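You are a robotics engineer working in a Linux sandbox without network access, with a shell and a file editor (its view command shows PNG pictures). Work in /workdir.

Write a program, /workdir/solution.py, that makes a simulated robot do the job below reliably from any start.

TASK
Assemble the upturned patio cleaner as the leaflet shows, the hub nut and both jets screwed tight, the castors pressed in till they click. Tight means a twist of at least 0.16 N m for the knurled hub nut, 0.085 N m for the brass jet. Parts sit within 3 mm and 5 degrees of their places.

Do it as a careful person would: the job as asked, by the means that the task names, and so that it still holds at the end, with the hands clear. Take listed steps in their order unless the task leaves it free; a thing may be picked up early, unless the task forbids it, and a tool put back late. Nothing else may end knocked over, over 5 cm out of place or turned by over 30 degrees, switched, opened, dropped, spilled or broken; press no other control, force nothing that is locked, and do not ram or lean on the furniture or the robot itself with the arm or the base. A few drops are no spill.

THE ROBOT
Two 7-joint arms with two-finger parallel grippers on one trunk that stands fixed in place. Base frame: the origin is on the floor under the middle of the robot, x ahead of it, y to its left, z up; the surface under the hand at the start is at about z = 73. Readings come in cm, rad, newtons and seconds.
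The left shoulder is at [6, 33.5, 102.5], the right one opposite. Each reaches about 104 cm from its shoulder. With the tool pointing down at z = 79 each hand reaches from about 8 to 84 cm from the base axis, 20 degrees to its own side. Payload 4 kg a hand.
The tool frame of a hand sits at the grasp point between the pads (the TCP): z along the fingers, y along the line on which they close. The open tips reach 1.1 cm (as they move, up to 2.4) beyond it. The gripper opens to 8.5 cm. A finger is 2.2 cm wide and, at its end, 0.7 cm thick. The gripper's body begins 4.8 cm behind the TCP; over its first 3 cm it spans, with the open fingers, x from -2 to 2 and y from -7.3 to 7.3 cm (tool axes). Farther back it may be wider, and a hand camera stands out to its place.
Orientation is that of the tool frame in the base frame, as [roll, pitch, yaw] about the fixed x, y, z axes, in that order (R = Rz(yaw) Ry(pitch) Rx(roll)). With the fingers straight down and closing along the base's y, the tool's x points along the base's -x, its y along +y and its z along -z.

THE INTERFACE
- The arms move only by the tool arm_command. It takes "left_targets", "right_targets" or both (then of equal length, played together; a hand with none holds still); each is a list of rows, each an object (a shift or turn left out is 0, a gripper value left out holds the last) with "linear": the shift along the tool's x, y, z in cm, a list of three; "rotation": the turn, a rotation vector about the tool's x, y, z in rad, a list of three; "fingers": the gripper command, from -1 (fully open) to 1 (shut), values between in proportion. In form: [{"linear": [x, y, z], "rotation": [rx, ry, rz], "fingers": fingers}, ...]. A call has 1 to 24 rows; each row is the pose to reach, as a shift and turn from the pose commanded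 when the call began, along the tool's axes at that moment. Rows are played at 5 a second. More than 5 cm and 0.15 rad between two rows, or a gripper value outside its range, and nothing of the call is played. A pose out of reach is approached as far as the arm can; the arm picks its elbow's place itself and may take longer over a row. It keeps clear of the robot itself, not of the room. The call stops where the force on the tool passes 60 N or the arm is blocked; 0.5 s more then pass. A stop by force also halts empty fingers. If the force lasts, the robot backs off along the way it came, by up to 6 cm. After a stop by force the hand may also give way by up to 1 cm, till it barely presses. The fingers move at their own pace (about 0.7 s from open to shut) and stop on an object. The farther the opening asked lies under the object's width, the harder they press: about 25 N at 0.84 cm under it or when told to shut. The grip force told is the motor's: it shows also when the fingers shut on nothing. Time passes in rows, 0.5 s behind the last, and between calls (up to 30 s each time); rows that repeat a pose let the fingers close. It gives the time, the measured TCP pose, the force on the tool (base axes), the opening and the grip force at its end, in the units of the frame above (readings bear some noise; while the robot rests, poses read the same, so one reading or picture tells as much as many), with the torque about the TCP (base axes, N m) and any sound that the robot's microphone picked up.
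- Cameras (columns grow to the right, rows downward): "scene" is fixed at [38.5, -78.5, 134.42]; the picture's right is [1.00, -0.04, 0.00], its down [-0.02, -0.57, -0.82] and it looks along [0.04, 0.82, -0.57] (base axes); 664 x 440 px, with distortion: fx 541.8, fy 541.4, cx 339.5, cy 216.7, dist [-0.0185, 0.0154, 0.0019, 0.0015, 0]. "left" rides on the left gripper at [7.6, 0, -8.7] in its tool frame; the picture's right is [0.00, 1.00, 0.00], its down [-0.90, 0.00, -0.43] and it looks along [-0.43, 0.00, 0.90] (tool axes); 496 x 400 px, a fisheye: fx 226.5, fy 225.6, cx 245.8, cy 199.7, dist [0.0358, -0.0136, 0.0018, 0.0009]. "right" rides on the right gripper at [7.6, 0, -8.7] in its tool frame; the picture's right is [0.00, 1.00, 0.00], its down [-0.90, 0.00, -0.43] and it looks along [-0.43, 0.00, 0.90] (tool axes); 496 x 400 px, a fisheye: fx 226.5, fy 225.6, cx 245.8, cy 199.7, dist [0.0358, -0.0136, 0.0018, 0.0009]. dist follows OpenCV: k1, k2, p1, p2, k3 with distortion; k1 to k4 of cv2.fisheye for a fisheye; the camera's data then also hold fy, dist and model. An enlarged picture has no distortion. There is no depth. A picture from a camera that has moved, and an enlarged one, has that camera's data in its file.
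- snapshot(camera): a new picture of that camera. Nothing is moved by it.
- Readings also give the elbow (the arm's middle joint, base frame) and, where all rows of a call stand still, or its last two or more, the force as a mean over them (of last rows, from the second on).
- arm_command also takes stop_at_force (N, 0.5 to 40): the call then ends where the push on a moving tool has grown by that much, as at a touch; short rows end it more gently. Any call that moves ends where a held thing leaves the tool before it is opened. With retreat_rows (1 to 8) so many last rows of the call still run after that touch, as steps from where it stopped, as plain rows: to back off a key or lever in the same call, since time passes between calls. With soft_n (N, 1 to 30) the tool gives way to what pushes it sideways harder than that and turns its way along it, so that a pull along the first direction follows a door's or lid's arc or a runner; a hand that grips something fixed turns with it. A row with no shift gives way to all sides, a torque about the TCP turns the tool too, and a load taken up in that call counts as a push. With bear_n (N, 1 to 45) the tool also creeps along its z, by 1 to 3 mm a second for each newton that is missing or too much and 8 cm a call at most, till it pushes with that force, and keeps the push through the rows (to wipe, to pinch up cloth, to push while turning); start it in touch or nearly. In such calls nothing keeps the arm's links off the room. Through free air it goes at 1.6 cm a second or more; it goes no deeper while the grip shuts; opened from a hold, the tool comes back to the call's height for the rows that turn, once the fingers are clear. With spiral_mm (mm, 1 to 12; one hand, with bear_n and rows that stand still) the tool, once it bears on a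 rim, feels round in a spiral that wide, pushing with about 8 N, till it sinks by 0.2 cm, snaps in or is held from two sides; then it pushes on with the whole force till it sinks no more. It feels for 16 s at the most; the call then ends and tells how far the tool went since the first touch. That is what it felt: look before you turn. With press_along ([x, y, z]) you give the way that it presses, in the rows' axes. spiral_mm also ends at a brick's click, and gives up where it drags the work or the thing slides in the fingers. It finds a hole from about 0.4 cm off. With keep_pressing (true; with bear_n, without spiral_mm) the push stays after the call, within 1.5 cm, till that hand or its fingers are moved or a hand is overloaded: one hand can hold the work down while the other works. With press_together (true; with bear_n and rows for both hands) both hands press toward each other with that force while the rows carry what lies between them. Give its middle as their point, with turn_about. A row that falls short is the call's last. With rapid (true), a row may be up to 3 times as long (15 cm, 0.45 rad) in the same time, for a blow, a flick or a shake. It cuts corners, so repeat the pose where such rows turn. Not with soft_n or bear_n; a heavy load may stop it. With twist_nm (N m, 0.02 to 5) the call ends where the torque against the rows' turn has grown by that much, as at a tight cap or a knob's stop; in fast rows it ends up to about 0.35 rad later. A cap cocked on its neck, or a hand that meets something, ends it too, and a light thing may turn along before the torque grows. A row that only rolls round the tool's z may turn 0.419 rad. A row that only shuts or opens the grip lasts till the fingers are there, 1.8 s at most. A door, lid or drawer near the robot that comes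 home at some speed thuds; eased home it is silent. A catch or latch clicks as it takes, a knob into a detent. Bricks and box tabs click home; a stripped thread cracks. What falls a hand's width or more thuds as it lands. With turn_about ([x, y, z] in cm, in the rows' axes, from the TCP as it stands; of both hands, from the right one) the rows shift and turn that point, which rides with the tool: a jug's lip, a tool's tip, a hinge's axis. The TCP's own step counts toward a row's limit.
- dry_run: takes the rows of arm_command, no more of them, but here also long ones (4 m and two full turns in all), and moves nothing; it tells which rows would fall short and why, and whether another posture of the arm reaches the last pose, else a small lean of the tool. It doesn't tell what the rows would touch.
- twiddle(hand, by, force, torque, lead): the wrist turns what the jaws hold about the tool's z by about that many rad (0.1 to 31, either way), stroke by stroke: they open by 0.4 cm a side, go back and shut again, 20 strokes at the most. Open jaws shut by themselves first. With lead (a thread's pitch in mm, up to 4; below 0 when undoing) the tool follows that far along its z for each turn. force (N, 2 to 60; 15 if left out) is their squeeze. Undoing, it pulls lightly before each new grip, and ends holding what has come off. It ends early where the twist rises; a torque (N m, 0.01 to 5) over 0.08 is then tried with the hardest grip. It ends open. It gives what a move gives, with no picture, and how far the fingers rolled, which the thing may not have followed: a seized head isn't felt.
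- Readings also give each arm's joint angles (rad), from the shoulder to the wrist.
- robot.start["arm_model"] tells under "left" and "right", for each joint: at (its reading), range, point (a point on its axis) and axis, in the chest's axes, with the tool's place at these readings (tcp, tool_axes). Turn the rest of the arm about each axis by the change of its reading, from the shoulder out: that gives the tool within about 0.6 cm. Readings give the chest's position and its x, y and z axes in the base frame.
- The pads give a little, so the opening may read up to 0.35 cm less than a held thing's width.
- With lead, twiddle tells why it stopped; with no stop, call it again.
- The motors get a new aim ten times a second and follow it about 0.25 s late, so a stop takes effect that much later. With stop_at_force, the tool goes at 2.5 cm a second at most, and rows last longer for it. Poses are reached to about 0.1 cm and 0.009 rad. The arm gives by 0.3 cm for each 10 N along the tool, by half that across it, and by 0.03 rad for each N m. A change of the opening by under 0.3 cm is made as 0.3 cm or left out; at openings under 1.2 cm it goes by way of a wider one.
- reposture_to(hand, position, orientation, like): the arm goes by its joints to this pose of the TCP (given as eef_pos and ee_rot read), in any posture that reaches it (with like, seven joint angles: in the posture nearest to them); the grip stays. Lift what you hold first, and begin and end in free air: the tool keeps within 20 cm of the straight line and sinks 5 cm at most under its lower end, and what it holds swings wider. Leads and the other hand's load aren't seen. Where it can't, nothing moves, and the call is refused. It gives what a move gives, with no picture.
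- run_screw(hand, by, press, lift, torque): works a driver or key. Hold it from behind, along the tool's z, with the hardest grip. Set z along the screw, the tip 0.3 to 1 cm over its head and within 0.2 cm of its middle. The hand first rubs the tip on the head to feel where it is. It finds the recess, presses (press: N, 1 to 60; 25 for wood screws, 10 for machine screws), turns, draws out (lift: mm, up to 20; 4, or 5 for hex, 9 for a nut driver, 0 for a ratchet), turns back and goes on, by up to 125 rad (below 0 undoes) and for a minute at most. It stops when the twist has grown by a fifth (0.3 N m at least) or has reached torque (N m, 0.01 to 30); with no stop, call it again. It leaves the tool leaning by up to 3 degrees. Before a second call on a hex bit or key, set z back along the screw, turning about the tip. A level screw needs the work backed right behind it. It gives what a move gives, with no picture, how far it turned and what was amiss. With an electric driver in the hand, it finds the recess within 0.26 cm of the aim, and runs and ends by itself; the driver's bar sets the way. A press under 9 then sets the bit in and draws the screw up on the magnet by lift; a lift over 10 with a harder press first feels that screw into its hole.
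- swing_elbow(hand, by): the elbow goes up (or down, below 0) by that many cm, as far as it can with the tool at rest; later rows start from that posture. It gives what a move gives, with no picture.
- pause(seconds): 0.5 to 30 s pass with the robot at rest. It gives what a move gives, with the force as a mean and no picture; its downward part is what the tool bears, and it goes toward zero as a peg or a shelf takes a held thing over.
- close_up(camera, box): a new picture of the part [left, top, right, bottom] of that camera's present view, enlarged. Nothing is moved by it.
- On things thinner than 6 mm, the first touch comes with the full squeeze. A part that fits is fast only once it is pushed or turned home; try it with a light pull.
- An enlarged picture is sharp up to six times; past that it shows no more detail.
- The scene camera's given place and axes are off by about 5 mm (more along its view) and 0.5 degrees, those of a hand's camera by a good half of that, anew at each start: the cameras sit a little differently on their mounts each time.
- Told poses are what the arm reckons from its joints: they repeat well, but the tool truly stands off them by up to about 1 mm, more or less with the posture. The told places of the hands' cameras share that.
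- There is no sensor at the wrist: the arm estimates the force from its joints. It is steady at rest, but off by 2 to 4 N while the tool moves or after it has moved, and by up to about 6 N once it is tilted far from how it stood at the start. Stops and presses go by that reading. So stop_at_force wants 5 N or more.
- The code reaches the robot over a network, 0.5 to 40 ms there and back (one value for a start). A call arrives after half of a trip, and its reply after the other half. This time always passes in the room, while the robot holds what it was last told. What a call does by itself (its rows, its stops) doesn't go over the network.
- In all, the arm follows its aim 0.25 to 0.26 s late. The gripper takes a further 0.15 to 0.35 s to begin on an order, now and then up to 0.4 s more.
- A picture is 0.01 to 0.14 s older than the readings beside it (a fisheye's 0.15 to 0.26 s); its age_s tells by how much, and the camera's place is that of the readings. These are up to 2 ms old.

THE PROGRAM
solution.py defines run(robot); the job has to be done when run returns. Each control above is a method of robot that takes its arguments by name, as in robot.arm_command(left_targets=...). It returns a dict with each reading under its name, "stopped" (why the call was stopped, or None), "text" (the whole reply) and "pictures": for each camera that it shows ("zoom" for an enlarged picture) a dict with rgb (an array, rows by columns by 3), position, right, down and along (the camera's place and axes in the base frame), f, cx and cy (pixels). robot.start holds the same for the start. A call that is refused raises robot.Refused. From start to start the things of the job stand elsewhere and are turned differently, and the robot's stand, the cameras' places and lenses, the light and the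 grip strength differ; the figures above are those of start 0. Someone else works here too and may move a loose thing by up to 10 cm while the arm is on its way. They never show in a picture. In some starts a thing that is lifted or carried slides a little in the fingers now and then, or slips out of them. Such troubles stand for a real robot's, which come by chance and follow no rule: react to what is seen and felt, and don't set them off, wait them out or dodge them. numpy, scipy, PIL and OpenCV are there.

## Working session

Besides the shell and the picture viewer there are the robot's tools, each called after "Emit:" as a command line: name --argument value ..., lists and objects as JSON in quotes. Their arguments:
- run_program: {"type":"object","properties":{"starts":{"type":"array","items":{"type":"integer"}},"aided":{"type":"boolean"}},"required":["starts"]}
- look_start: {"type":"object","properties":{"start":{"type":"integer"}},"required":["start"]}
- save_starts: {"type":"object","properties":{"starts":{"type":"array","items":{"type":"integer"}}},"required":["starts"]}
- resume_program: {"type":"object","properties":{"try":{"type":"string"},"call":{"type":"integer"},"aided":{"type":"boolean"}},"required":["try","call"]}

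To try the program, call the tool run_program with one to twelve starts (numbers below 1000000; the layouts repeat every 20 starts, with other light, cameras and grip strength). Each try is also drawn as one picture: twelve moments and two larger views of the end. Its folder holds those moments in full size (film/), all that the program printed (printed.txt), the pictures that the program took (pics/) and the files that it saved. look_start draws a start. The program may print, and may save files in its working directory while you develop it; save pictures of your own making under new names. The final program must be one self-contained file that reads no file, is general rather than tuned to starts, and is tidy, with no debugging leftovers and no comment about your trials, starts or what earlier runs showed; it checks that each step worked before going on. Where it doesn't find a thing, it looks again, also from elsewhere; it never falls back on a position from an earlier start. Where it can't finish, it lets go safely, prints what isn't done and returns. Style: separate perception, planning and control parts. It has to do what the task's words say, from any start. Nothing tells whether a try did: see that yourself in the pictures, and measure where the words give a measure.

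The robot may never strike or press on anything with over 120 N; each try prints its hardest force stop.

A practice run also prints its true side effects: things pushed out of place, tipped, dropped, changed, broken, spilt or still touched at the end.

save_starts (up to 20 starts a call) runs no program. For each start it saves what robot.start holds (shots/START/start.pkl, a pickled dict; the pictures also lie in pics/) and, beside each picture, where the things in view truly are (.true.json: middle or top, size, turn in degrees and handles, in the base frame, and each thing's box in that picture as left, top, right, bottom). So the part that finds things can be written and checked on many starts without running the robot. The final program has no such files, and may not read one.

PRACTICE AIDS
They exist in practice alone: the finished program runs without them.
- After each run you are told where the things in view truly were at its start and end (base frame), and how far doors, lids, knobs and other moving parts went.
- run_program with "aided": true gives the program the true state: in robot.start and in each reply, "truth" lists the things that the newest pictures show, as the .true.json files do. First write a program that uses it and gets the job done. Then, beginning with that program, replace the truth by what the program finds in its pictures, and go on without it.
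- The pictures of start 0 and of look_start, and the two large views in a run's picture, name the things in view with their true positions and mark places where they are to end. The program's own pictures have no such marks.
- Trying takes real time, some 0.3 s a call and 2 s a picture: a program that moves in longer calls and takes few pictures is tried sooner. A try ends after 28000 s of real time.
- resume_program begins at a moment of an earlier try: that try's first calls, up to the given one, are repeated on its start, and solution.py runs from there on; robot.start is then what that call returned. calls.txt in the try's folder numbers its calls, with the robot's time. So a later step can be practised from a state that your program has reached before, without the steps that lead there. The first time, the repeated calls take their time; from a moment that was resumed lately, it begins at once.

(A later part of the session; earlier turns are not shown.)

```bash
cd /workdir; ls; wc -l src/* dev/hooks.py; cat tools/build.sh; cat src/a_geometry* src/b_solids*
```

```text
dev
pics
runs
shots
solution.py
src
start0
tools
   131 src/a_geometry.py
   157 src/b_solids.py
   220 src/c_models.py
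   218 src/d_vision.py
   344 src/e_perception.py
    66 src/f_kinematics.py
   284 src/g_planning.py
   196 src/h_control.py
   486 src/i_task.py
   123 dev/hooks.py
  2225 total
cd /workdir; cat src/*.py > solution.py; [ "$1" = final ] || cat dev/hooks.py >> solution.py; [ -n "$2" ] && cat $2 >> solution.py; python3 -c "import ast;ast.parse(open('solution.py').read())"; wc -l solution.py
import contextlib
import copy
import dataclasses
import functools
import itertools
import math

import cv2
import numpy as np
from scipy.spatial.transform import Rotation

# ======================================================================================
# Geometry
# ======================================================================================

UP = np.array([0.0, 0.0, 1.0])


def unit(vector):
    return vector / np.maximum(np.linalg.norm(vector, axis=-1, keepdims=True), 1e-9)


def rotation(vector):
    return cv2.Rodrigues(np.asarray(vector, float))[0]


def rotation_vector(matrix):
    return Rotation.from_matrix(matrix[:3, :3]).as_rotvec()


def frame(position=(0, 0, 0), axes=None):
    pose = np.eye(4)
    pose[:3, 3] = position
    if axes is not None:
        pose[:3, :3] = axes[:3, :3]
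    return pose


def shift(x=0.0, y=0.0, z=0.0):
    return frame((x, y, z))


def turn(x=0.0, y=0.0, z=0.0):
    return frame(axes=rotation((x, y, z)))


def inverse(pose):
    return frame(-pose[:3, :3].T @ pose[:3, 3], pose[:3, :3].T)


def apply(pose, points):
    return np.asarray(points, float) @ pose[:3, :3].T + pose[:3, 3]


def nudged(pose, step):
    """The pose shifted by step[:3] and turned about its origin by step[3:], in outer axes."""
    return frame(pose[:3, 3] + step[:3], rotation(step[3:]) @ pose[:3, :3])


def difference(pose, origin):
    """The step that nudges origin to pose."""
    return np.r_[pose[:3, 3] - origin[:3, 3], rotation_vector(pose[:3, :3] @ origin[:3, :3].T)]


def distance(pose, other):
    return float(np.linalg.norm(pose[:3, 3] - other[:3, 3]))


def angle_between(pose, other):
    return float(np.linalg.norm(difference(pose, other)[3:]))


def raised(pose, height):
    return shift(z=height) @ pose


def pointing_down(position, yaw):
    """A tool pose with the fingers straight down; at yaw 0 its camera is on the robot's side."""
    return shift(*position) @ turn(z=yaw) @ turn(y=math.pi)


def heading(vector):
    return math.atan2(vector[1], vector[0])


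def level(angle):
    return np.array([math.cos(angle), math.sin(angle), 0.0])


def lean(pose):
    """The angle between a pose's z axis and the vertical."""
    return math.acos(np.clip(pose[2, 2], -1, 1))


def wrap(angle, period=2 * math.pi):
    return (angle + period / 2) % period - period / 2


def swing(start, end):
    """The shortest turn that takes one direction to another."""
    axis = np.cross(start, end)
    size = np.linalg.norm(axis)
    if size < 1e-6:
        axis = np.cross(start, (0.6, 0.8, 0.0))
    return frame(axes=rotation(unit(axis) * math.atan2(size, np.dot(start, end))))


def ring(radius, count, phase=0.0):
    angles = phase + np.arange(count) * 2 * math.pi / count
    return radius * np.c_[np.cos(angles), np.sin(angles)]


def rectangle(half_x, half_y):
    return np.array([(half_x, half_y), (-half_x, half_y), (-half_x, -half_y), (half_x, -half_y)])




def grid(*axes):
    """All combinations of the given coordinates, one to a row."""
    return np.stack(np.meshgrid(*axes, indexing="ij"), -1).reshape(-1, len(axes))


def span(low, high, spacing):
    return np.linspace(low, high, math.ceil((high - low) / spacing) + 1)


def box_faces(low, high, spacing):
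    """Points on the faces of a box."""
    points = grid(*(span(start, end, spacing) for start, end in zip(low, high)))
    return points[(np.isclose(points, low) | np.isclose(points, high)).any(1)]


class Section:
    """A filled plane figure that tells quickly whether points lie in it."""

    def __init__(self, outline, hole=None):
        self.low = outline.min(0) - 0.1
        self.cell = max(0.01, np.ptp(outline, axis=0).max() / 800)
        columns, rows = np.ceil((outline.max(0) + 0.1 - self.low) / self.cell).astype(int)
        mask = np.zeros((rows, columns), np.uint8)
        for figure, value in ((outline, 1), (hole, 0)):
            if figure is not None:
                cv2.fillPoly(mask, [np.round((figure - self.low) / self.cell).astype(np.int32)], value)
        self.mask = cv2.erode(mask, np.ones((5, 5), np.uint8)).astype(bool)

    def holds(self, first, second):
        rows, columns = self.mask.shape
        column = np.clip((first - self.low[0]) / self.cell + 0.5, 0, columns - 1).astype(int)
        row = np.clip((second - self.low[1]) / self.cell + 0.5, 0, rows - 1).astype(int)
        return self.mask[row, column]


def straight_edge(start, end, spacing):
    start, end = np.asarray(start, float), np.asarray(end, float)
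    count = max(1, round(np.linalg.norm(end - start) / spacing))
    points = start + np.outer((np.arange(count) + 0.5) / count, end - start)
    return points, np.tile(unit(end - start), (count, 1))


class Lathe:
    """A solid turned about z. Its profile lists (radius, z); marks are circles drawn on it."""

    def __init__(self, profile, place=None, marks=()):
        self.profile = np.array(profile, float)
        self.place = np.eye(4) if place is None else place
        self.circles = [corner for corner in list(profile) + list(marks) if corner[0] > 0]
        radius = self.profile[:, 0].max()
        self.bounds = np.array([(-radius, -radius, self.profile[:, 1].min()),
                                (radius, radius, self.profile[:, 1].max())])

    def section(self):
        return Section(np.where(self.profile == 0, (-0.1, 0), self.profile))

    def holds(self, points):
        return self.section.holds(np.hypot(points[..., 0], points[..., 1]), points[..., 2])

    def edges(self, eye, spacing):
        for radius, z in self.circles:
            around = ring(1, max(8, round(2 * math.pi * radius / spacing)))
            yield (np.c_[radius * around, np.full(len(around), z)],
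                   np.c_[-around[:, 1], around[:, 0], np.zeros(len(around))])
        for (r0, z0), (r1, z1) in zip(self.profile[:-1], self.profile[1:]):
            if z1 - z0 < 0.15 or min(r0, r1) <= 0:
                continue
            cosine = (r0 + (r1 - r0) * (eye[2] - z0) / (z1 - z0)) / max(math.hypot(*eye[:2]), 1e-6)
            if abs(cosine) < 0.95:
                for side in (-1, 1):
                    outward = level(heading(eye) + side * math.acos(cosine))
                    yield straight_edge(r0 * outward + z0 * UP, r1 * outward + z1 * UP, spacing)


class Prism:
    """A plane outline, perhaps with a hole, drawn out along z from bottom to top."""

    def __init__(self, outline, bottom, top, place=None, hole=None):
        self.figures = [np.array(figure, float) for figure in (outline, hole) if figure is not None]
        self.place = np.eye(4) if place is None else place
        self.bounds = np.array([(*self.figures[0].min(0), bottom), (*self.figures[0].max(0), top)])

    def section(self):
        return Section(*self.figures)

    def holds(self, points):
        bottom, top = self.bounds[:, 2]
        between = (points[..., 2] > bottom + 0.02) & (points[..., 2] < top - 0.02)
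        return between & self.section.holds(points[..., 0], points[..., 1])

    def edges(self, eye, spacing):
        bottom, top = self.bounds[:, 2]
        for figure in self.figures:
            for corner, following in zip(figure, np.roll(figure, -1, 0)):
                yield straight_edge((*corner, bottom), (*corner, top), spacing)
                for z in (bottom, top):
                    yield straight_edge((*corner, z), (*following, z), spacing)


class Strokes:
    """Straight lines that are seen but hide nothing."""

    def __init__(self, lines):
        self.lines = np.array(lines, float)
        self.place = np.eye(4)
        self.bounds = np.zeros((2, 3))

    def edges(self, eye, spacing):
        for start, end in self.lines:
            yield straight_edge(start, end, spacing)


class Shape:
    """A rigid thing made of solids."""

    def __init__(self, *solids):
        self.solids = solids

    def edges(self, eye, spacing):
        """Points on all creases and on the outlines seen from eye, with their directions."""
        points, tangents = [], []
        for solid in self.solids:
            for along, tangent in solid.edges(apply(inverse(solid.place), eye), spacing):
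                points.append(apply(solid.place, along))
                tangents.append(tangent @ solid.place[:3, :3].T)
        return np.vstack(points), np.vstack(tangents)

    def placed(self, pose):
        """Copies of its solids, moved by a pose."""
        solids = [copy.copy(solid) for solid in self.solids]
        for solid in solids:
            solid.place = pose @ solid.place
        return solids

    def cloud(self):
        """Points that fill the shape."""
        clouds = [self.edges(100 * UP, 0.15)[0]]
        for solid in self.solids:
            points = grid(*(span(low + 0.05, high - 0.05, 0.16) for low, high in solid.bounds.T if high > low))
            if points.shape[1] == 3:
                clouds.append(apply(solid.place, points[solid.holds(points)]))
        return np.vstack(clouds)

    def holds(self, points):
        return np.any([solid.holds(apply(inverse(solid.place), points)) for solid in self.solids], 0)

    def hides(self, points, eye):
        """Which of the points this shape hides from eye."""
        hidden = np.zeros(len(points), bool)
        for solid in self.solids:
            back = inverse(solid.place)
            start = apply(back, points)
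            way = apply(back, eye) - start
            length = np.linalg.norm(way, axis=1)
            way = way / length[:, None]
            crossings = (solid.bounds[:, None] - start) / np.where(abs(way) < 1e-9, 1e-9, way)
            enter = np.maximum(crossings.min(0).max(1), 0.03)
            leave = np.minimum(crossings.max(0).min(1), length)
            rays = np.flatnonzero((enter < leave) & ~hidden)
            if len(rays):
                depth = (leave - enter)[rays]
                steps = np.linspace(0, 1, int(np.clip(depth.max() / 0.12, 8, 60)))
                reach = enter[rays, None] + depth[:, None] * steps
                hidden[rays] = solid.holds(start[rays, None] + reach[..., None] * way[rays, None]).any(1)
        return hidden
```

```bash
cd /workdir; cat src/c_models* src/d_vision*
```

```text
# ======================================================================================
# What the things look like (cm; z runs up from each part's lowest face as it is fitted)
# ======================================================================================

TABLE = 73.0
DECK_FLOOR = 0.35
DECK_WALL = 10.8
QUARTER = math.pi / 2


@dataclasses.dataclass(eq=False)
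class Grip:
    """Two faces to hold a part by. The frame lies midway between them, its y across them."""

    place: np.ndarray
    width: float
    patch: tuple


@dataclasses.dataclass(eq=False)
class Kind:
    """A sort of thing: its shape, spots of its colour, and the ways it can be held.

    rests are its usual poses on the table, perches those in the rack, and falls those it may drop into.
    The pads stay keep_off above its lowest face as it is fitted.
    """

    name: str
    shape: Shape
    tint: str
    spots: np.ndarray
    rests: list
    perches: list = ()
    falls: list = ()
    grips: list = ()
    keep_off: float = 0.0
    wobble: float = 0.01

    def middle(self):
        return (self.shape.cloud.min(0) + self.shape.cloud.max(0)) / 2

    def radius(self):
        return np.linalg.norm(self.shape.cloud - self.middle, axis=1).max()


def yaws(count, period=2 * math.pi):
    return [turn(z=period * index / count) for index in range(count)]


def all_round(rest, count):
    return [yaw @ rest for yaw in yaws(count)]


def spots(radius, *heights):
    return np.vstack([np.c_[ring(radius, 10), np.full(10, z)] for z in heights])


def round_grips(radius, bottom, top):
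    return [Grip(yaw @ shift(z=(bottom + top) / 2), 2 * radius, (0.0, (top - bottom) / 2))
            for yaw in yaws(12, math.pi)]


def on_edge(radius, height):
    return shift(z=radius) @ turn(x=QUARTER) @ shift(z=-height / 2)


def upside_down(height):
    return shift(z=height) @ turn(x=math.pi)


BEARING = Kind(
    "ball bearing",
    Shape(Lathe([(0.75, 0), (1.6, 0), (1.6, 1.18), (1.52, 1.26), (0.83, 1.26), (0.75, 1.18)],
                marks=[(1.03, 1.26), (1.33, 1.26)])),
    "red", spots(1.18, 1.27), rests=[np.eye(4)], falls=all_round(on_edge(1.6, 1.26), 24),
    grips=round_grips(1.6, 0.1, 1.2), keep_off=0.68)

COLLAR = Kind(
    "blue collar",
    Shape(Lathe([(0.75, 0), (1.4, 0), (1.4, 0.72), (1.344, 0.776), (0.83, 0.776), (0.75, 0.7)])),
    "blue", spots(1.08, 0.79), rests=[np.eye(4)], falls=all_round(on_edge(1.4, 0.776), 24),
    grips=round_grips(1.4, 0.05, 0.72), keep_off=0.15)

BOSSES = [side @ shift(7.8) for side in yaws(2)]
BAR = Kind(
    "spray bar",
    Shape(Prism(rectangle(1.44, 1.14), 0, 1.18, hole=rectangle(0.63, 0.43)),
          *(Lathe([(0, 0), (0.97, 0), (0.97, 1.2), (0.685, 1.2), (0.585, 1.1), (0.585, 0.37), (0, 0.37)], boss)
            for boss in BOSSES),
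          *(Lathe([(0, 1.3), (0.52, 1.3), (0.52, 7), (0, 7)], side @ shift(z=0.57) @ turn(y=QUARTER))
            for side in yaws(2))),
    "bare", np.array([(x, 0, 1.2) for x in (-8.6, -7, -4, -1, 1, 4, 7, 8.6)]), rests=yaws(60, math.pi),
    grips=[Grip(shift(z=0.59), 2.28, (1.0, 0.55))], keep_off=0.25)

NUT = Kind(
    "hub nut",
    Shape(Lathe([(0, 0), (1.38, 0), (1.38, 1.26), (1.21, 1.47), (0, 1.47)])),
    "gleam", spots(0.5, 1.48), rests=[np.eye(4)], falls=[upside_down(1.47), *all_round(on_edge(1.38, 1.47), 24)],
    grips=round_grips(1.39, 0.05, 1.25), keep_off=0.3)

JET = Kind(
    "brass jet",
    Shape(Lathe([(0, 0), (0.43, 0), (0.53, 0.1), (0.53, 0.63), (0, 0.63)]),
          Prism(ring(0.925, 6), 0.63, 1.6),
          Lathe([(0, 1.6), (0.68, 1.69), (0.46, 1.69), (0.46, 1.95), (0, 1.95)])),
    "brass", np.r_[np.c_[ring(0.82, 6, math.pi / 6).repeat(2, 0), np.tile((0.9, 1.35), 6)],
                   np.c_[ring(0.3, 4), np.full(4, 1.96)]],
    rests=all_round(on_edge(0.8, 1.95), 30),
    falls=[yaw @ rest for rest in (np.eye(4), upside_down(1.95)) for yaw in yaws(4, math.pi / 3)],
    grips=[Grip(yaw @ shift(z=1.115), width, (half, 0.48))
           for yaw, (width, half) in zip(yaws(6, math.pi), [(1.6, 0.4), (1.85, 0.0)] * 3)],
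    keep_off=-0.05)

WHEEL = shift(-0.81, 0, 4.31) @ turn(x=QUARTER)
FORK = [(-0.81, 2.62), (0.77, 2.62), (-0.44, 4.81), (-1.12, 4.8), (-1.31, 4.21)]
CASTOR = Kind(
    "castor",
    Shape(Lathe([(0, 0), (0.3, 0), (0.395, 0.1), (0.395, 2.05), (1.11, 2.05), (1.11, 2.62), (0, 2.62)],
                marks=[(0.395, 0.41), (0.395, 0.645)]),
          Lathe([(0, -0.63), (1.35, -0.63), (1.5, -0.45), (1.5, 0.45), (1.35, 0.63), (0, 0.63)], WHEEL,
                marks=[(0.91, 0.635), (0.91, -0.635)]),
          Prism(FORK, 0.77, 0.905, turn(x=QUARTER)), Prism(FORK, -0.905, -0.77, turn(x=QUARTER))),
    "red", apply(WHEEL, spots(0.74, 0.65, -0.65)),
    rests=[rest for side in (-0.085, math.pi + 0.085)
           for rest in all_round(shift(z=0.935) @ turn(x=-0.03 - QUARTER) @ turn(z=side) @ shift(0.6, 0, -2.9), 36)],
    perches=all_round(shift(z=0.15), 24),
    grips=[Grip(shift(*WHEEL[:3, 3]) @ turn(z=QUARTER), 3.0, (0.42, 0.0))],
    keep_off=2.9, wobble=0.12)

RACK = Kind(
    "castor rack",
    Shape(Prism(rectangle(10.15, 1.7), 0, 2.18), Prism(rectangle(11.58, 1.7), 0, 0.1),
          *(Lathe([(0.43, 2.18), (0.43, 2.181)], shift(x)) for x in (-8.4, -2.8, 2.8, 8.4)),
          *(Lathe([(0, 0.1), (0.5, 0.1), (0.5, 0.5), (0, 0.5)], shift(x)) for x in (-10.9, 10.9))),
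    "wood", grid(np.arange(-9.5, 10, 3.8), (-1.1, 1.1), (2.2,)), rests=yaws(60, math.pi))

LUGS = [turn(z=math.pi / 4) @ side @ shift(14.0) for side in yaws(4)]
BOWL = Lathe([(0, 0), (11.05, 0), (11.05, 4.47), (11.27, 4.47), (11.27, 5.65), (10.85, 5.65),
              (DECK_WALL, DECK_FLOOR), (0, DECK_FLOOR)])
HUB = [Lathe([(0, DECK_FLOOR), (2.2, DECK_FLOOR), (2.2, 1.63), (2.1, 1.73), (1.72, 1.73), (1.62, 1.63), (1.62, 1.15),
              (0.733, 1.15), (0.733, 3.13), (0.633, 3.23), (0, 3.23)]),
       Prism(rectangle(0.585, 0.38), 3.23, 4.35),
       Lathe([(0, 4.35), (0.387, 4.35), (0.387, 5.43), (0, 5.43)])]
SOCKETS = [solid for lug in LUGS for solid in (
    Lathe([(0.42, 0.52), (0.99, 0.52), (0.99, 2.92), (0.5, 2.92), (0.42, 2.84)], lug),
    Prism(rectangle(1.1, 0.685), 0.98, 2.26, lug @ shift(-1.95)))]
DECK = Kind("deck", Shape(BOWL, *HUB, *SOCKETS),
            "bare", spots(6.0, DECK_FLOOR + 0.05), rests=yaws(45, QUARTER))
ROUND_OF_DECK = dataclasses.replace(DECK, shape=Shape(BOWL), rests=[np.eye(4)])


@dataclasses.dataclass(eq=False)
class Seat:
    """A part's place in the deck's frame.

    The part may first touch when it is entry above it, and rests slack above it until it is fastened.
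    """

    kind: Kind
    place: np.ndarray
    entry: float
    slack: float = 0.0
    twist: float = 0.0

    @property
    def swings(self):
        """Whether it goes along with the bar's play on the spindle's key."""
        return self.kind in (BAR, JET)


BAR_HEIGHT = 3.28
THREAD_LEAD_MM = 1.25
STEPS = [[Seat(BEARING, shift(z=1.2), entry=4.3)],
         [Seat(COLLAR, shift(z=2.48), entry=3.0)],
         [Seat(BAR, shift(z=BAR_HEIGHT), entry=2.2)],
         [Seat(NUT, shift(z=4.5), entry=1.0, slack=0.75, twist=0.24)],
         [Seat(JET, boss @ shift(z=BAR_HEIGHT + 0.52), entry=0.75, slack=0.42, twist=0.13) for boss in BOSSES],
         [Seat(CASTOR, shift(*lug[:2, 3], 0.92), entry=2.05, slack=0.12) for lug in LUGS]]


FINGER_LINES = [((x0, side * y0, z0), (x1, side * y1, z1)) for side in (-1, 1) for x0, y0, z0, x1, y1, z1 in [
    (1.1, 4.421, -2.595, 1.1, 4.421, 0.454), (1.1, 4.921, -2.595, 1.1, 4.921, 0.454),
    (1.1, 4.421, -2.595, 1.1, 4.921, -2.595), (1.0, 4.421, 0.955, 1.0, 4.921, 0.955),
    (-0.5, 4.266, 1.154, 0.5, 4.266, 1.154), (-1.1, 4.266, -2.446, -1.1, 4.266, 0.454)]]
OPEN = 8.5
PAD_HALF_WIDTH = 1.1
HAND_BOXES = [((-2.2, -7.4, -10.0), (2.2, 7.4, -4.8)), ((5.9, -1.8, -12.0), (10.1, 1.8, -8.1)),
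              ((-5.7, -4.3, -13.0), (6.0, 4.3, -8.1)), ((-5.0, -7.0, -17.5), (8.3, 7.0, -13.0)),
              ((-5.0, -5.0, -36.0), (5.0, 5.0, -17.5))]


def tip_depth(gap):
    """How far the finger tips reach beyond the tool's origin at this opening."""
    return float(np.interp(gap, (0, 1.05, 2.1, 3.25, 4.25, 5.9, 8.5), (2.38, 2.41, 2.4, 2.3, 2.2, 1.88, 1.1)))


def finger_boxes(gap):
    """Boxes, in the tool's frame, round both fingers' pads, backs and knuckles."""
    tip, inner = tip_depth(gap), gap / 2
    for half, near, far, top, end in ((PAD_HALF_WIDTH, 0.0, 0.7, 3.75, 0.0), (0.75, 0.7, 1.4, 3.75, 0.55),
                                      (1.5, 0.0, 3.2, 6.0, 3.75), (2.0, 0.0, 4.3, 7.3, 5.6)):
        yield (-half, inner + near, tip - top), (half, inner + far, tip - end)
        yield (-half, -inner - far, tip - top), (half, -inner - near, tip - end)


def hand_corners(gap):
    """The corners of the boxes round what the hand's camera sees of the hand."""
    return [grid(*zip(low, high)) for low, high in (*finger_boxes(gap), HAND_BOXES[0])]


@functools.cache
def hand_points(*gaps):
    """Points on the hand and wrist, with the fingers at each of these openings."""
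    return np.vstack([*(box_faces(low, high, 0.55 if high[2] > 0 else 1.1)
                        for gap in gaps for low, high in finger_boxes(gap)),
                      *(box_faces(low, high, 2.0) for low, high in HAND_BOXES)])


# ======================================================================================
# Perception: matching shapes to pictures
# ======================================================================================

def camera_pose(picture):
    axes = np.c_[picture["right"], picture["down"], picture["along"]]
    return frame(picture["position"], Rotation.from_matrix(axes).as_matrix())


class View:
    """An enlarged picture from a hand's camera, with the fields that shapes are matched to."""

    def __init__(self, picture, mount=None, covers=()):
        self.rgb = np.asarray(picture["rgb"], np.uint8)
        self.pose = camera_pose(picture) @ (np.eye(4) if mount is None else mount)
        self.focal = picture["f"]
        self.centre = np.array([picture["cx"], picture["cy"]])
        self.clear = np.zeros(self.rgb.shape[:2], np.uint8)
        self.clear[3:-3, 3:-3] = 1
        for corners in covers:
            self.paint(self.clear, corners, 0, 0.04)

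    @property
    def eye(self):
        return self.pose[:3, 3]

    def project(self, points):
        local = apply(inverse(self.pose), points)
        return self.focal * local[..., :2] / np.maximum(local[..., 2:], 0.5) + self.centre

    def at_height(self, pixels, z):
        """Where the rays of these pixels meet a level plane."""
        flat = (np.asarray(pixels, float) - self.centre) / self.focal
        rays = np.concatenate([flat, np.ones_like(flat[..., :1])], -1) @ self.pose[:3, :3].T
        return self.eye + rays * (z - self.eye[2]) / np.minimum(rays[..., 2:], -1e-3)

    def scale(self, pose, points):
        """Pixels for each centimetre at the middle of some points in a pose's frame."""
        return self.focal / max(np.dot(apply(pose, points.mean(0)) - self.eye, self.pose[:3, 2]), 1.0)

    def shows(self, points):
        return sample(self.clear, self.project(points)) > 0

    def paint(self, mask, points, value, border):
        """Fill the outline of some points, and a border in cm round it, in a mask of the picture."""
        outline = cv2.convexHull(np.clip(self.project(points), -1e4, 1e4).round().astype(np.int32))
        cv2.fillConvexPoly(mask, outline, value)
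        cv2.polylines(mask, [outline], True, value, max(1, round(2 * border * self.scale(np.eye(4), points))))

    def tints(self):
        """Masks of the colours that tell the things apart."""
        smooth = cv2.GaussianBlur(self.rgb.astype(np.float32), (0, 0), 1.0)
        red, green, blue = np.moveaxis(np.log(smooth + 12), 2, 0)
        warm, cool = red - green, blue - green
        table = (warm + cool < -0.14) & (warm > -0.35) & (warm < 0.06) & (cool > -0.45) & (cool < -0.04)
        brass = (cool < -0.42) & (warm > -0.1) & (warm < 0.65)
        masks = {"table": table,
                 "red": (warm > 0.25) & (cool > -0.2 - 0.1 * warm),
                 "blue": (cool > 0.18) & (warm < 0),
                 "brass": brass,
                 "gleam": brass | (smooth[..., :2].min(2) > 238),
                 "wood": (warm > 0.12) & (cool < -0.28),
                 "bare": ~table & (abs(warm) < 0.25) & (abs(cool) < 0.25)}
        return {name: mask.astype(np.uint8) for name, mask in masks.items()}

    def field(self, blur):
        """The picture's edges, smeared over about this many pixels."""
        return smeared_edges(self, 0.8 * 1.3 ** max(0, round(math.log(blur / 0.8, 1.3))))


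def sample(image, pixels):
    """The image's values between its pixels; zero outside it."""
    grid = np.asarray(pixels, np.float32).reshape(-1, 2)
    padded = np.concatenate([grid, np.zeros((-len(grid) % 1024, 2), np.float32)]).reshape(-1, 1024, 2)
    values = cv2.remap(image, padded, None, cv2.INTER_LINEAR)
    return values.reshape(-1, *image.shape[2:])[:len(grid)].reshape(*pixels.shape[:-1], *image.shape[2:])


@functools.lru_cache(32)
def smeared_edges(view, blur):
    return cv2.GaussianBlur(thin_edges(view), (0, 0), blur) * (2.5 * blur)


@functools.lru_cache(16)
def thin_edges(view):
    """Edges one pixel wide and of like weight, as vectors at twice the angle of their normals."""
    image = np.log(cv2.GaussianBlur(view.rgb.astype(np.float32), (0, 0), 0.9) + 25)
    across, downward = cv2.Scharr(image, -1, 1, 0) / 32, cv2.Scharr(image, -1, 0, 1) / 32
    doubled = np.dstack([(across ** 2 - downward ** 2).mean(2), (2 * across * downward).mean(2)])
    energy = np.hypot(doubled[..., 0], doubled[..., 1])
    angle = 0.5 * np.arctan2(doubled[..., 1], doubled[..., 0])
    step = np.dstack([np.cos(angle), np.sin(angle)])
    grid = np.dstack(np.indices(energy.shape, np.float32)[::-1])
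    ahead, behind = (cv2.remap(energy, grid + sign * step, None, cv2.INTER_LINEAR) for sign in (1, -1))
    crest = (energy >= ahead) & (energy > behind)
    floor = max(8 * np.median(energy), 0.012 ** 2)
    return (doubled * (crest / (energy + floor))[..., None]).astype(np.float32)


def in_sight(points, pose, view, screens):
    """Which points, given in the pose's frame, lie in the picture and behind none of the screens."""
    kept = view.shows(apply(pose, points))
    for shape, place in screens:
        if kept.any():
            back = inverse(place)
            kept[kept] = ~shape.hides(apply(back @ pose, points[kept]), apply(back, view.eye))
    return kept


def visible_edges(shape, pose, view, spacing, screens=()):
    """The shape's edge points and directions, in its own frame, that the view can show."""
    points, tangents = shape.edges(apply(inverse(pose), view.eye), spacing)
    kept = in_sight(points, pose, view, [(shape, pose), *screens])
    return points[kept], tangents[kept]


def image_edges(view, pose, points, tangents):
    """Pixels, normals and doubled normals of edge points, and how much of their length shows."""
    pixels = view.project(apply(pose, points))
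    along = (view.project(apply(pose, points + 0.01 * tangents)) - pixels) * 100
    weight = np.minimum(np.linalg.norm(along, axis=1) / view.scale(pose, points), 1.0)
    normal = unit(along)[:, ::-1] * (1, -1)
    return pixels, normal, np.c_[normal[:, 0] ** 2 - normal[:, 1] ** 2, 2 * normal.prod(1)], weight


def edge_offsets(view, pose, points, tangents, reach):
    """For each edge point: how far the picture's edges draw it, in pixels, and how strongly."""
    pixels, normal, doubled, weight = image_edges(view, pose, points, tangents)
    reach = max(reach * view.scale(pose, points), 1.0)
    offsets = np.linspace(-2.5, 2.5, 17) * reach
    found = sample(view.field(reach / 4), pixels[:, None] + offsets[:, None] * normal[:, None])
    pull = np.maximum((found * doubled[:, None]).sum(2), 0) ** 2 * np.exp(-0.5 * (offsets / reach) ** 2)
    total = pull.sum(1)
    return normal, pull @ offsets / (total + 1e-6), weight * total / (total + 0.5)


def edge_equations(view, pose, points, tangents, reach):
    """Weighted rows that tie a small step of the pose to the offsets seen, in cm."""
    normal, offsets, weight = edge_offsets(view, pose, points, tangents, reach)
    world = apply(pose, points)
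    local = apply(inverse(view.pose), world)
    slope = np.c_[normal, -(normal * local[:, :2]).sum(1) / local[:, 2]] @ view.pose[:3, :3].T
    root = np.sqrt(weight)
    return (np.c_[slope, np.cross(world - pose[:3, 3], slope)] * root[:, None],
            offsets * local[:, 2] / view.focal * root)


def edge_marks(shape, pose, views, offsets, blur, screens, spacing):
    """How well the pictures show each visible edge point at each shift of the pose, with weights and directions."""
    parts = [(np.zeros((0, len(offsets))), np.zeros(0), np.zeros((0, 2)))]
    for view in views:
        points, tangents = visible_edges(shape, pose, view, spacing, screens)
        if len(points):
            _, _, doubled, weight = image_edges(view, pose, points, tangents)
            field = view.field(max(1.0, blur * view.scale(pose, points)))
            seen = sample(field, view.project(apply(pose, points) + offsets[:, None]))
            parts.append((np.clip((seen * doubled).sum(2), -0.2, 0.8).T / 0.8, weight, doubled))
    return map(np.concatenate, zip(*parts))


def scan(shape, pose, views, offsets, blur, screens=(), spacing=0.12):
    """For each shift of the pose: the share of the visible edges that the pictures show in their places."""
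    marks, weights, _ = edge_marks(shape, pose, views, offsets, blur, screens, spacing)
    return weights @ marks / (weights.sum() + 0.6 / spacing)


def match(shape, pose, views, screens=(), spacing=0.12):
    return scan(shape, pose, views, np.zeros((1, 3)), 0.025, screens, spacing)[0]


def weakest_match(shape, pose, views, screens, spacing):
    """The match of the edges in the direction that matches least; a mere stripe has none across it."""
    marks, weights, doubled = edge_marks(shape, pose, views, np.zeros((1, 3)), 0.025, screens, spacing)
    weights = weights * (1 + ring(1, 8) @ doubled.T) ** 2
    return (weights @ marks[:, 0] / (weights.sum(1) + 0.6 / spacing)).min()


def tint_shares(kind, pose, views, offsets, screens=()):
    """For each shift of the pose: the share of the kind's visible spots that show its colour."""
    found, total = np.zeros(len(offsets)), 0
    for view in views:
        points = apply(pose, kind.spots[in_sight(kind.spots, pose, view, [(kind.shape, pose), *screens])])
        if len(points):
            found += sample(view.tints[kind.tint], view.project(points + offsets[:, None])).sum(1)
            total += len(points)
    return found / max(total, 1)


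def refine(shape, pose, views, stiffness, reaches, screens=(), spacing=0.12, anchor=None, pivot=(0, 0, 0)):
    """Draw the pose to the pictures' edges. Stiffness (6 x 6, about the pivot) holds it to the anchor."""
    anchor = (pose if anchor is None else anchor) @ shift(*pivot)
    for reach in reaches:
        seen = [(view, *visible_edges(shape, pose, view, spacing, screens)) for view in views]
        seen = [(view, points - pivot, tangents) for view, points, tangents in seen if len(points)]
        pose = pose @ shift(*pivot)
        for _ in range(6 if seen else 0):
            rows, offsets = (np.concatenate(part) for part in
                             zip(*(edge_equations(view, pose, *edges, reach) for view, *edges in seen)))
            trust = 1 / (4 * reach) ** 2
            step = np.linalg.solve(trust * rows.T @ rows + stiffness,
                                   trust * rows.T @ offsets - stiffness @ difference(pose, anchor))
            pose = nudged(pose, 1.3 * step)
        pose = pose @ inverse(shift(*pivot))
    return pose


def held_to(position, angles, axes=None):
    """The stiffness for these doubts of position and angle along the given axes."""
    stiffness = np.diag(1 / np.r_[position, angles] ** 2)
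    if axes is None:
        return stiffness
    both = np.kron(np.eye(2), axes[:3, :3])
    return both @ stiffness @ both.T
```

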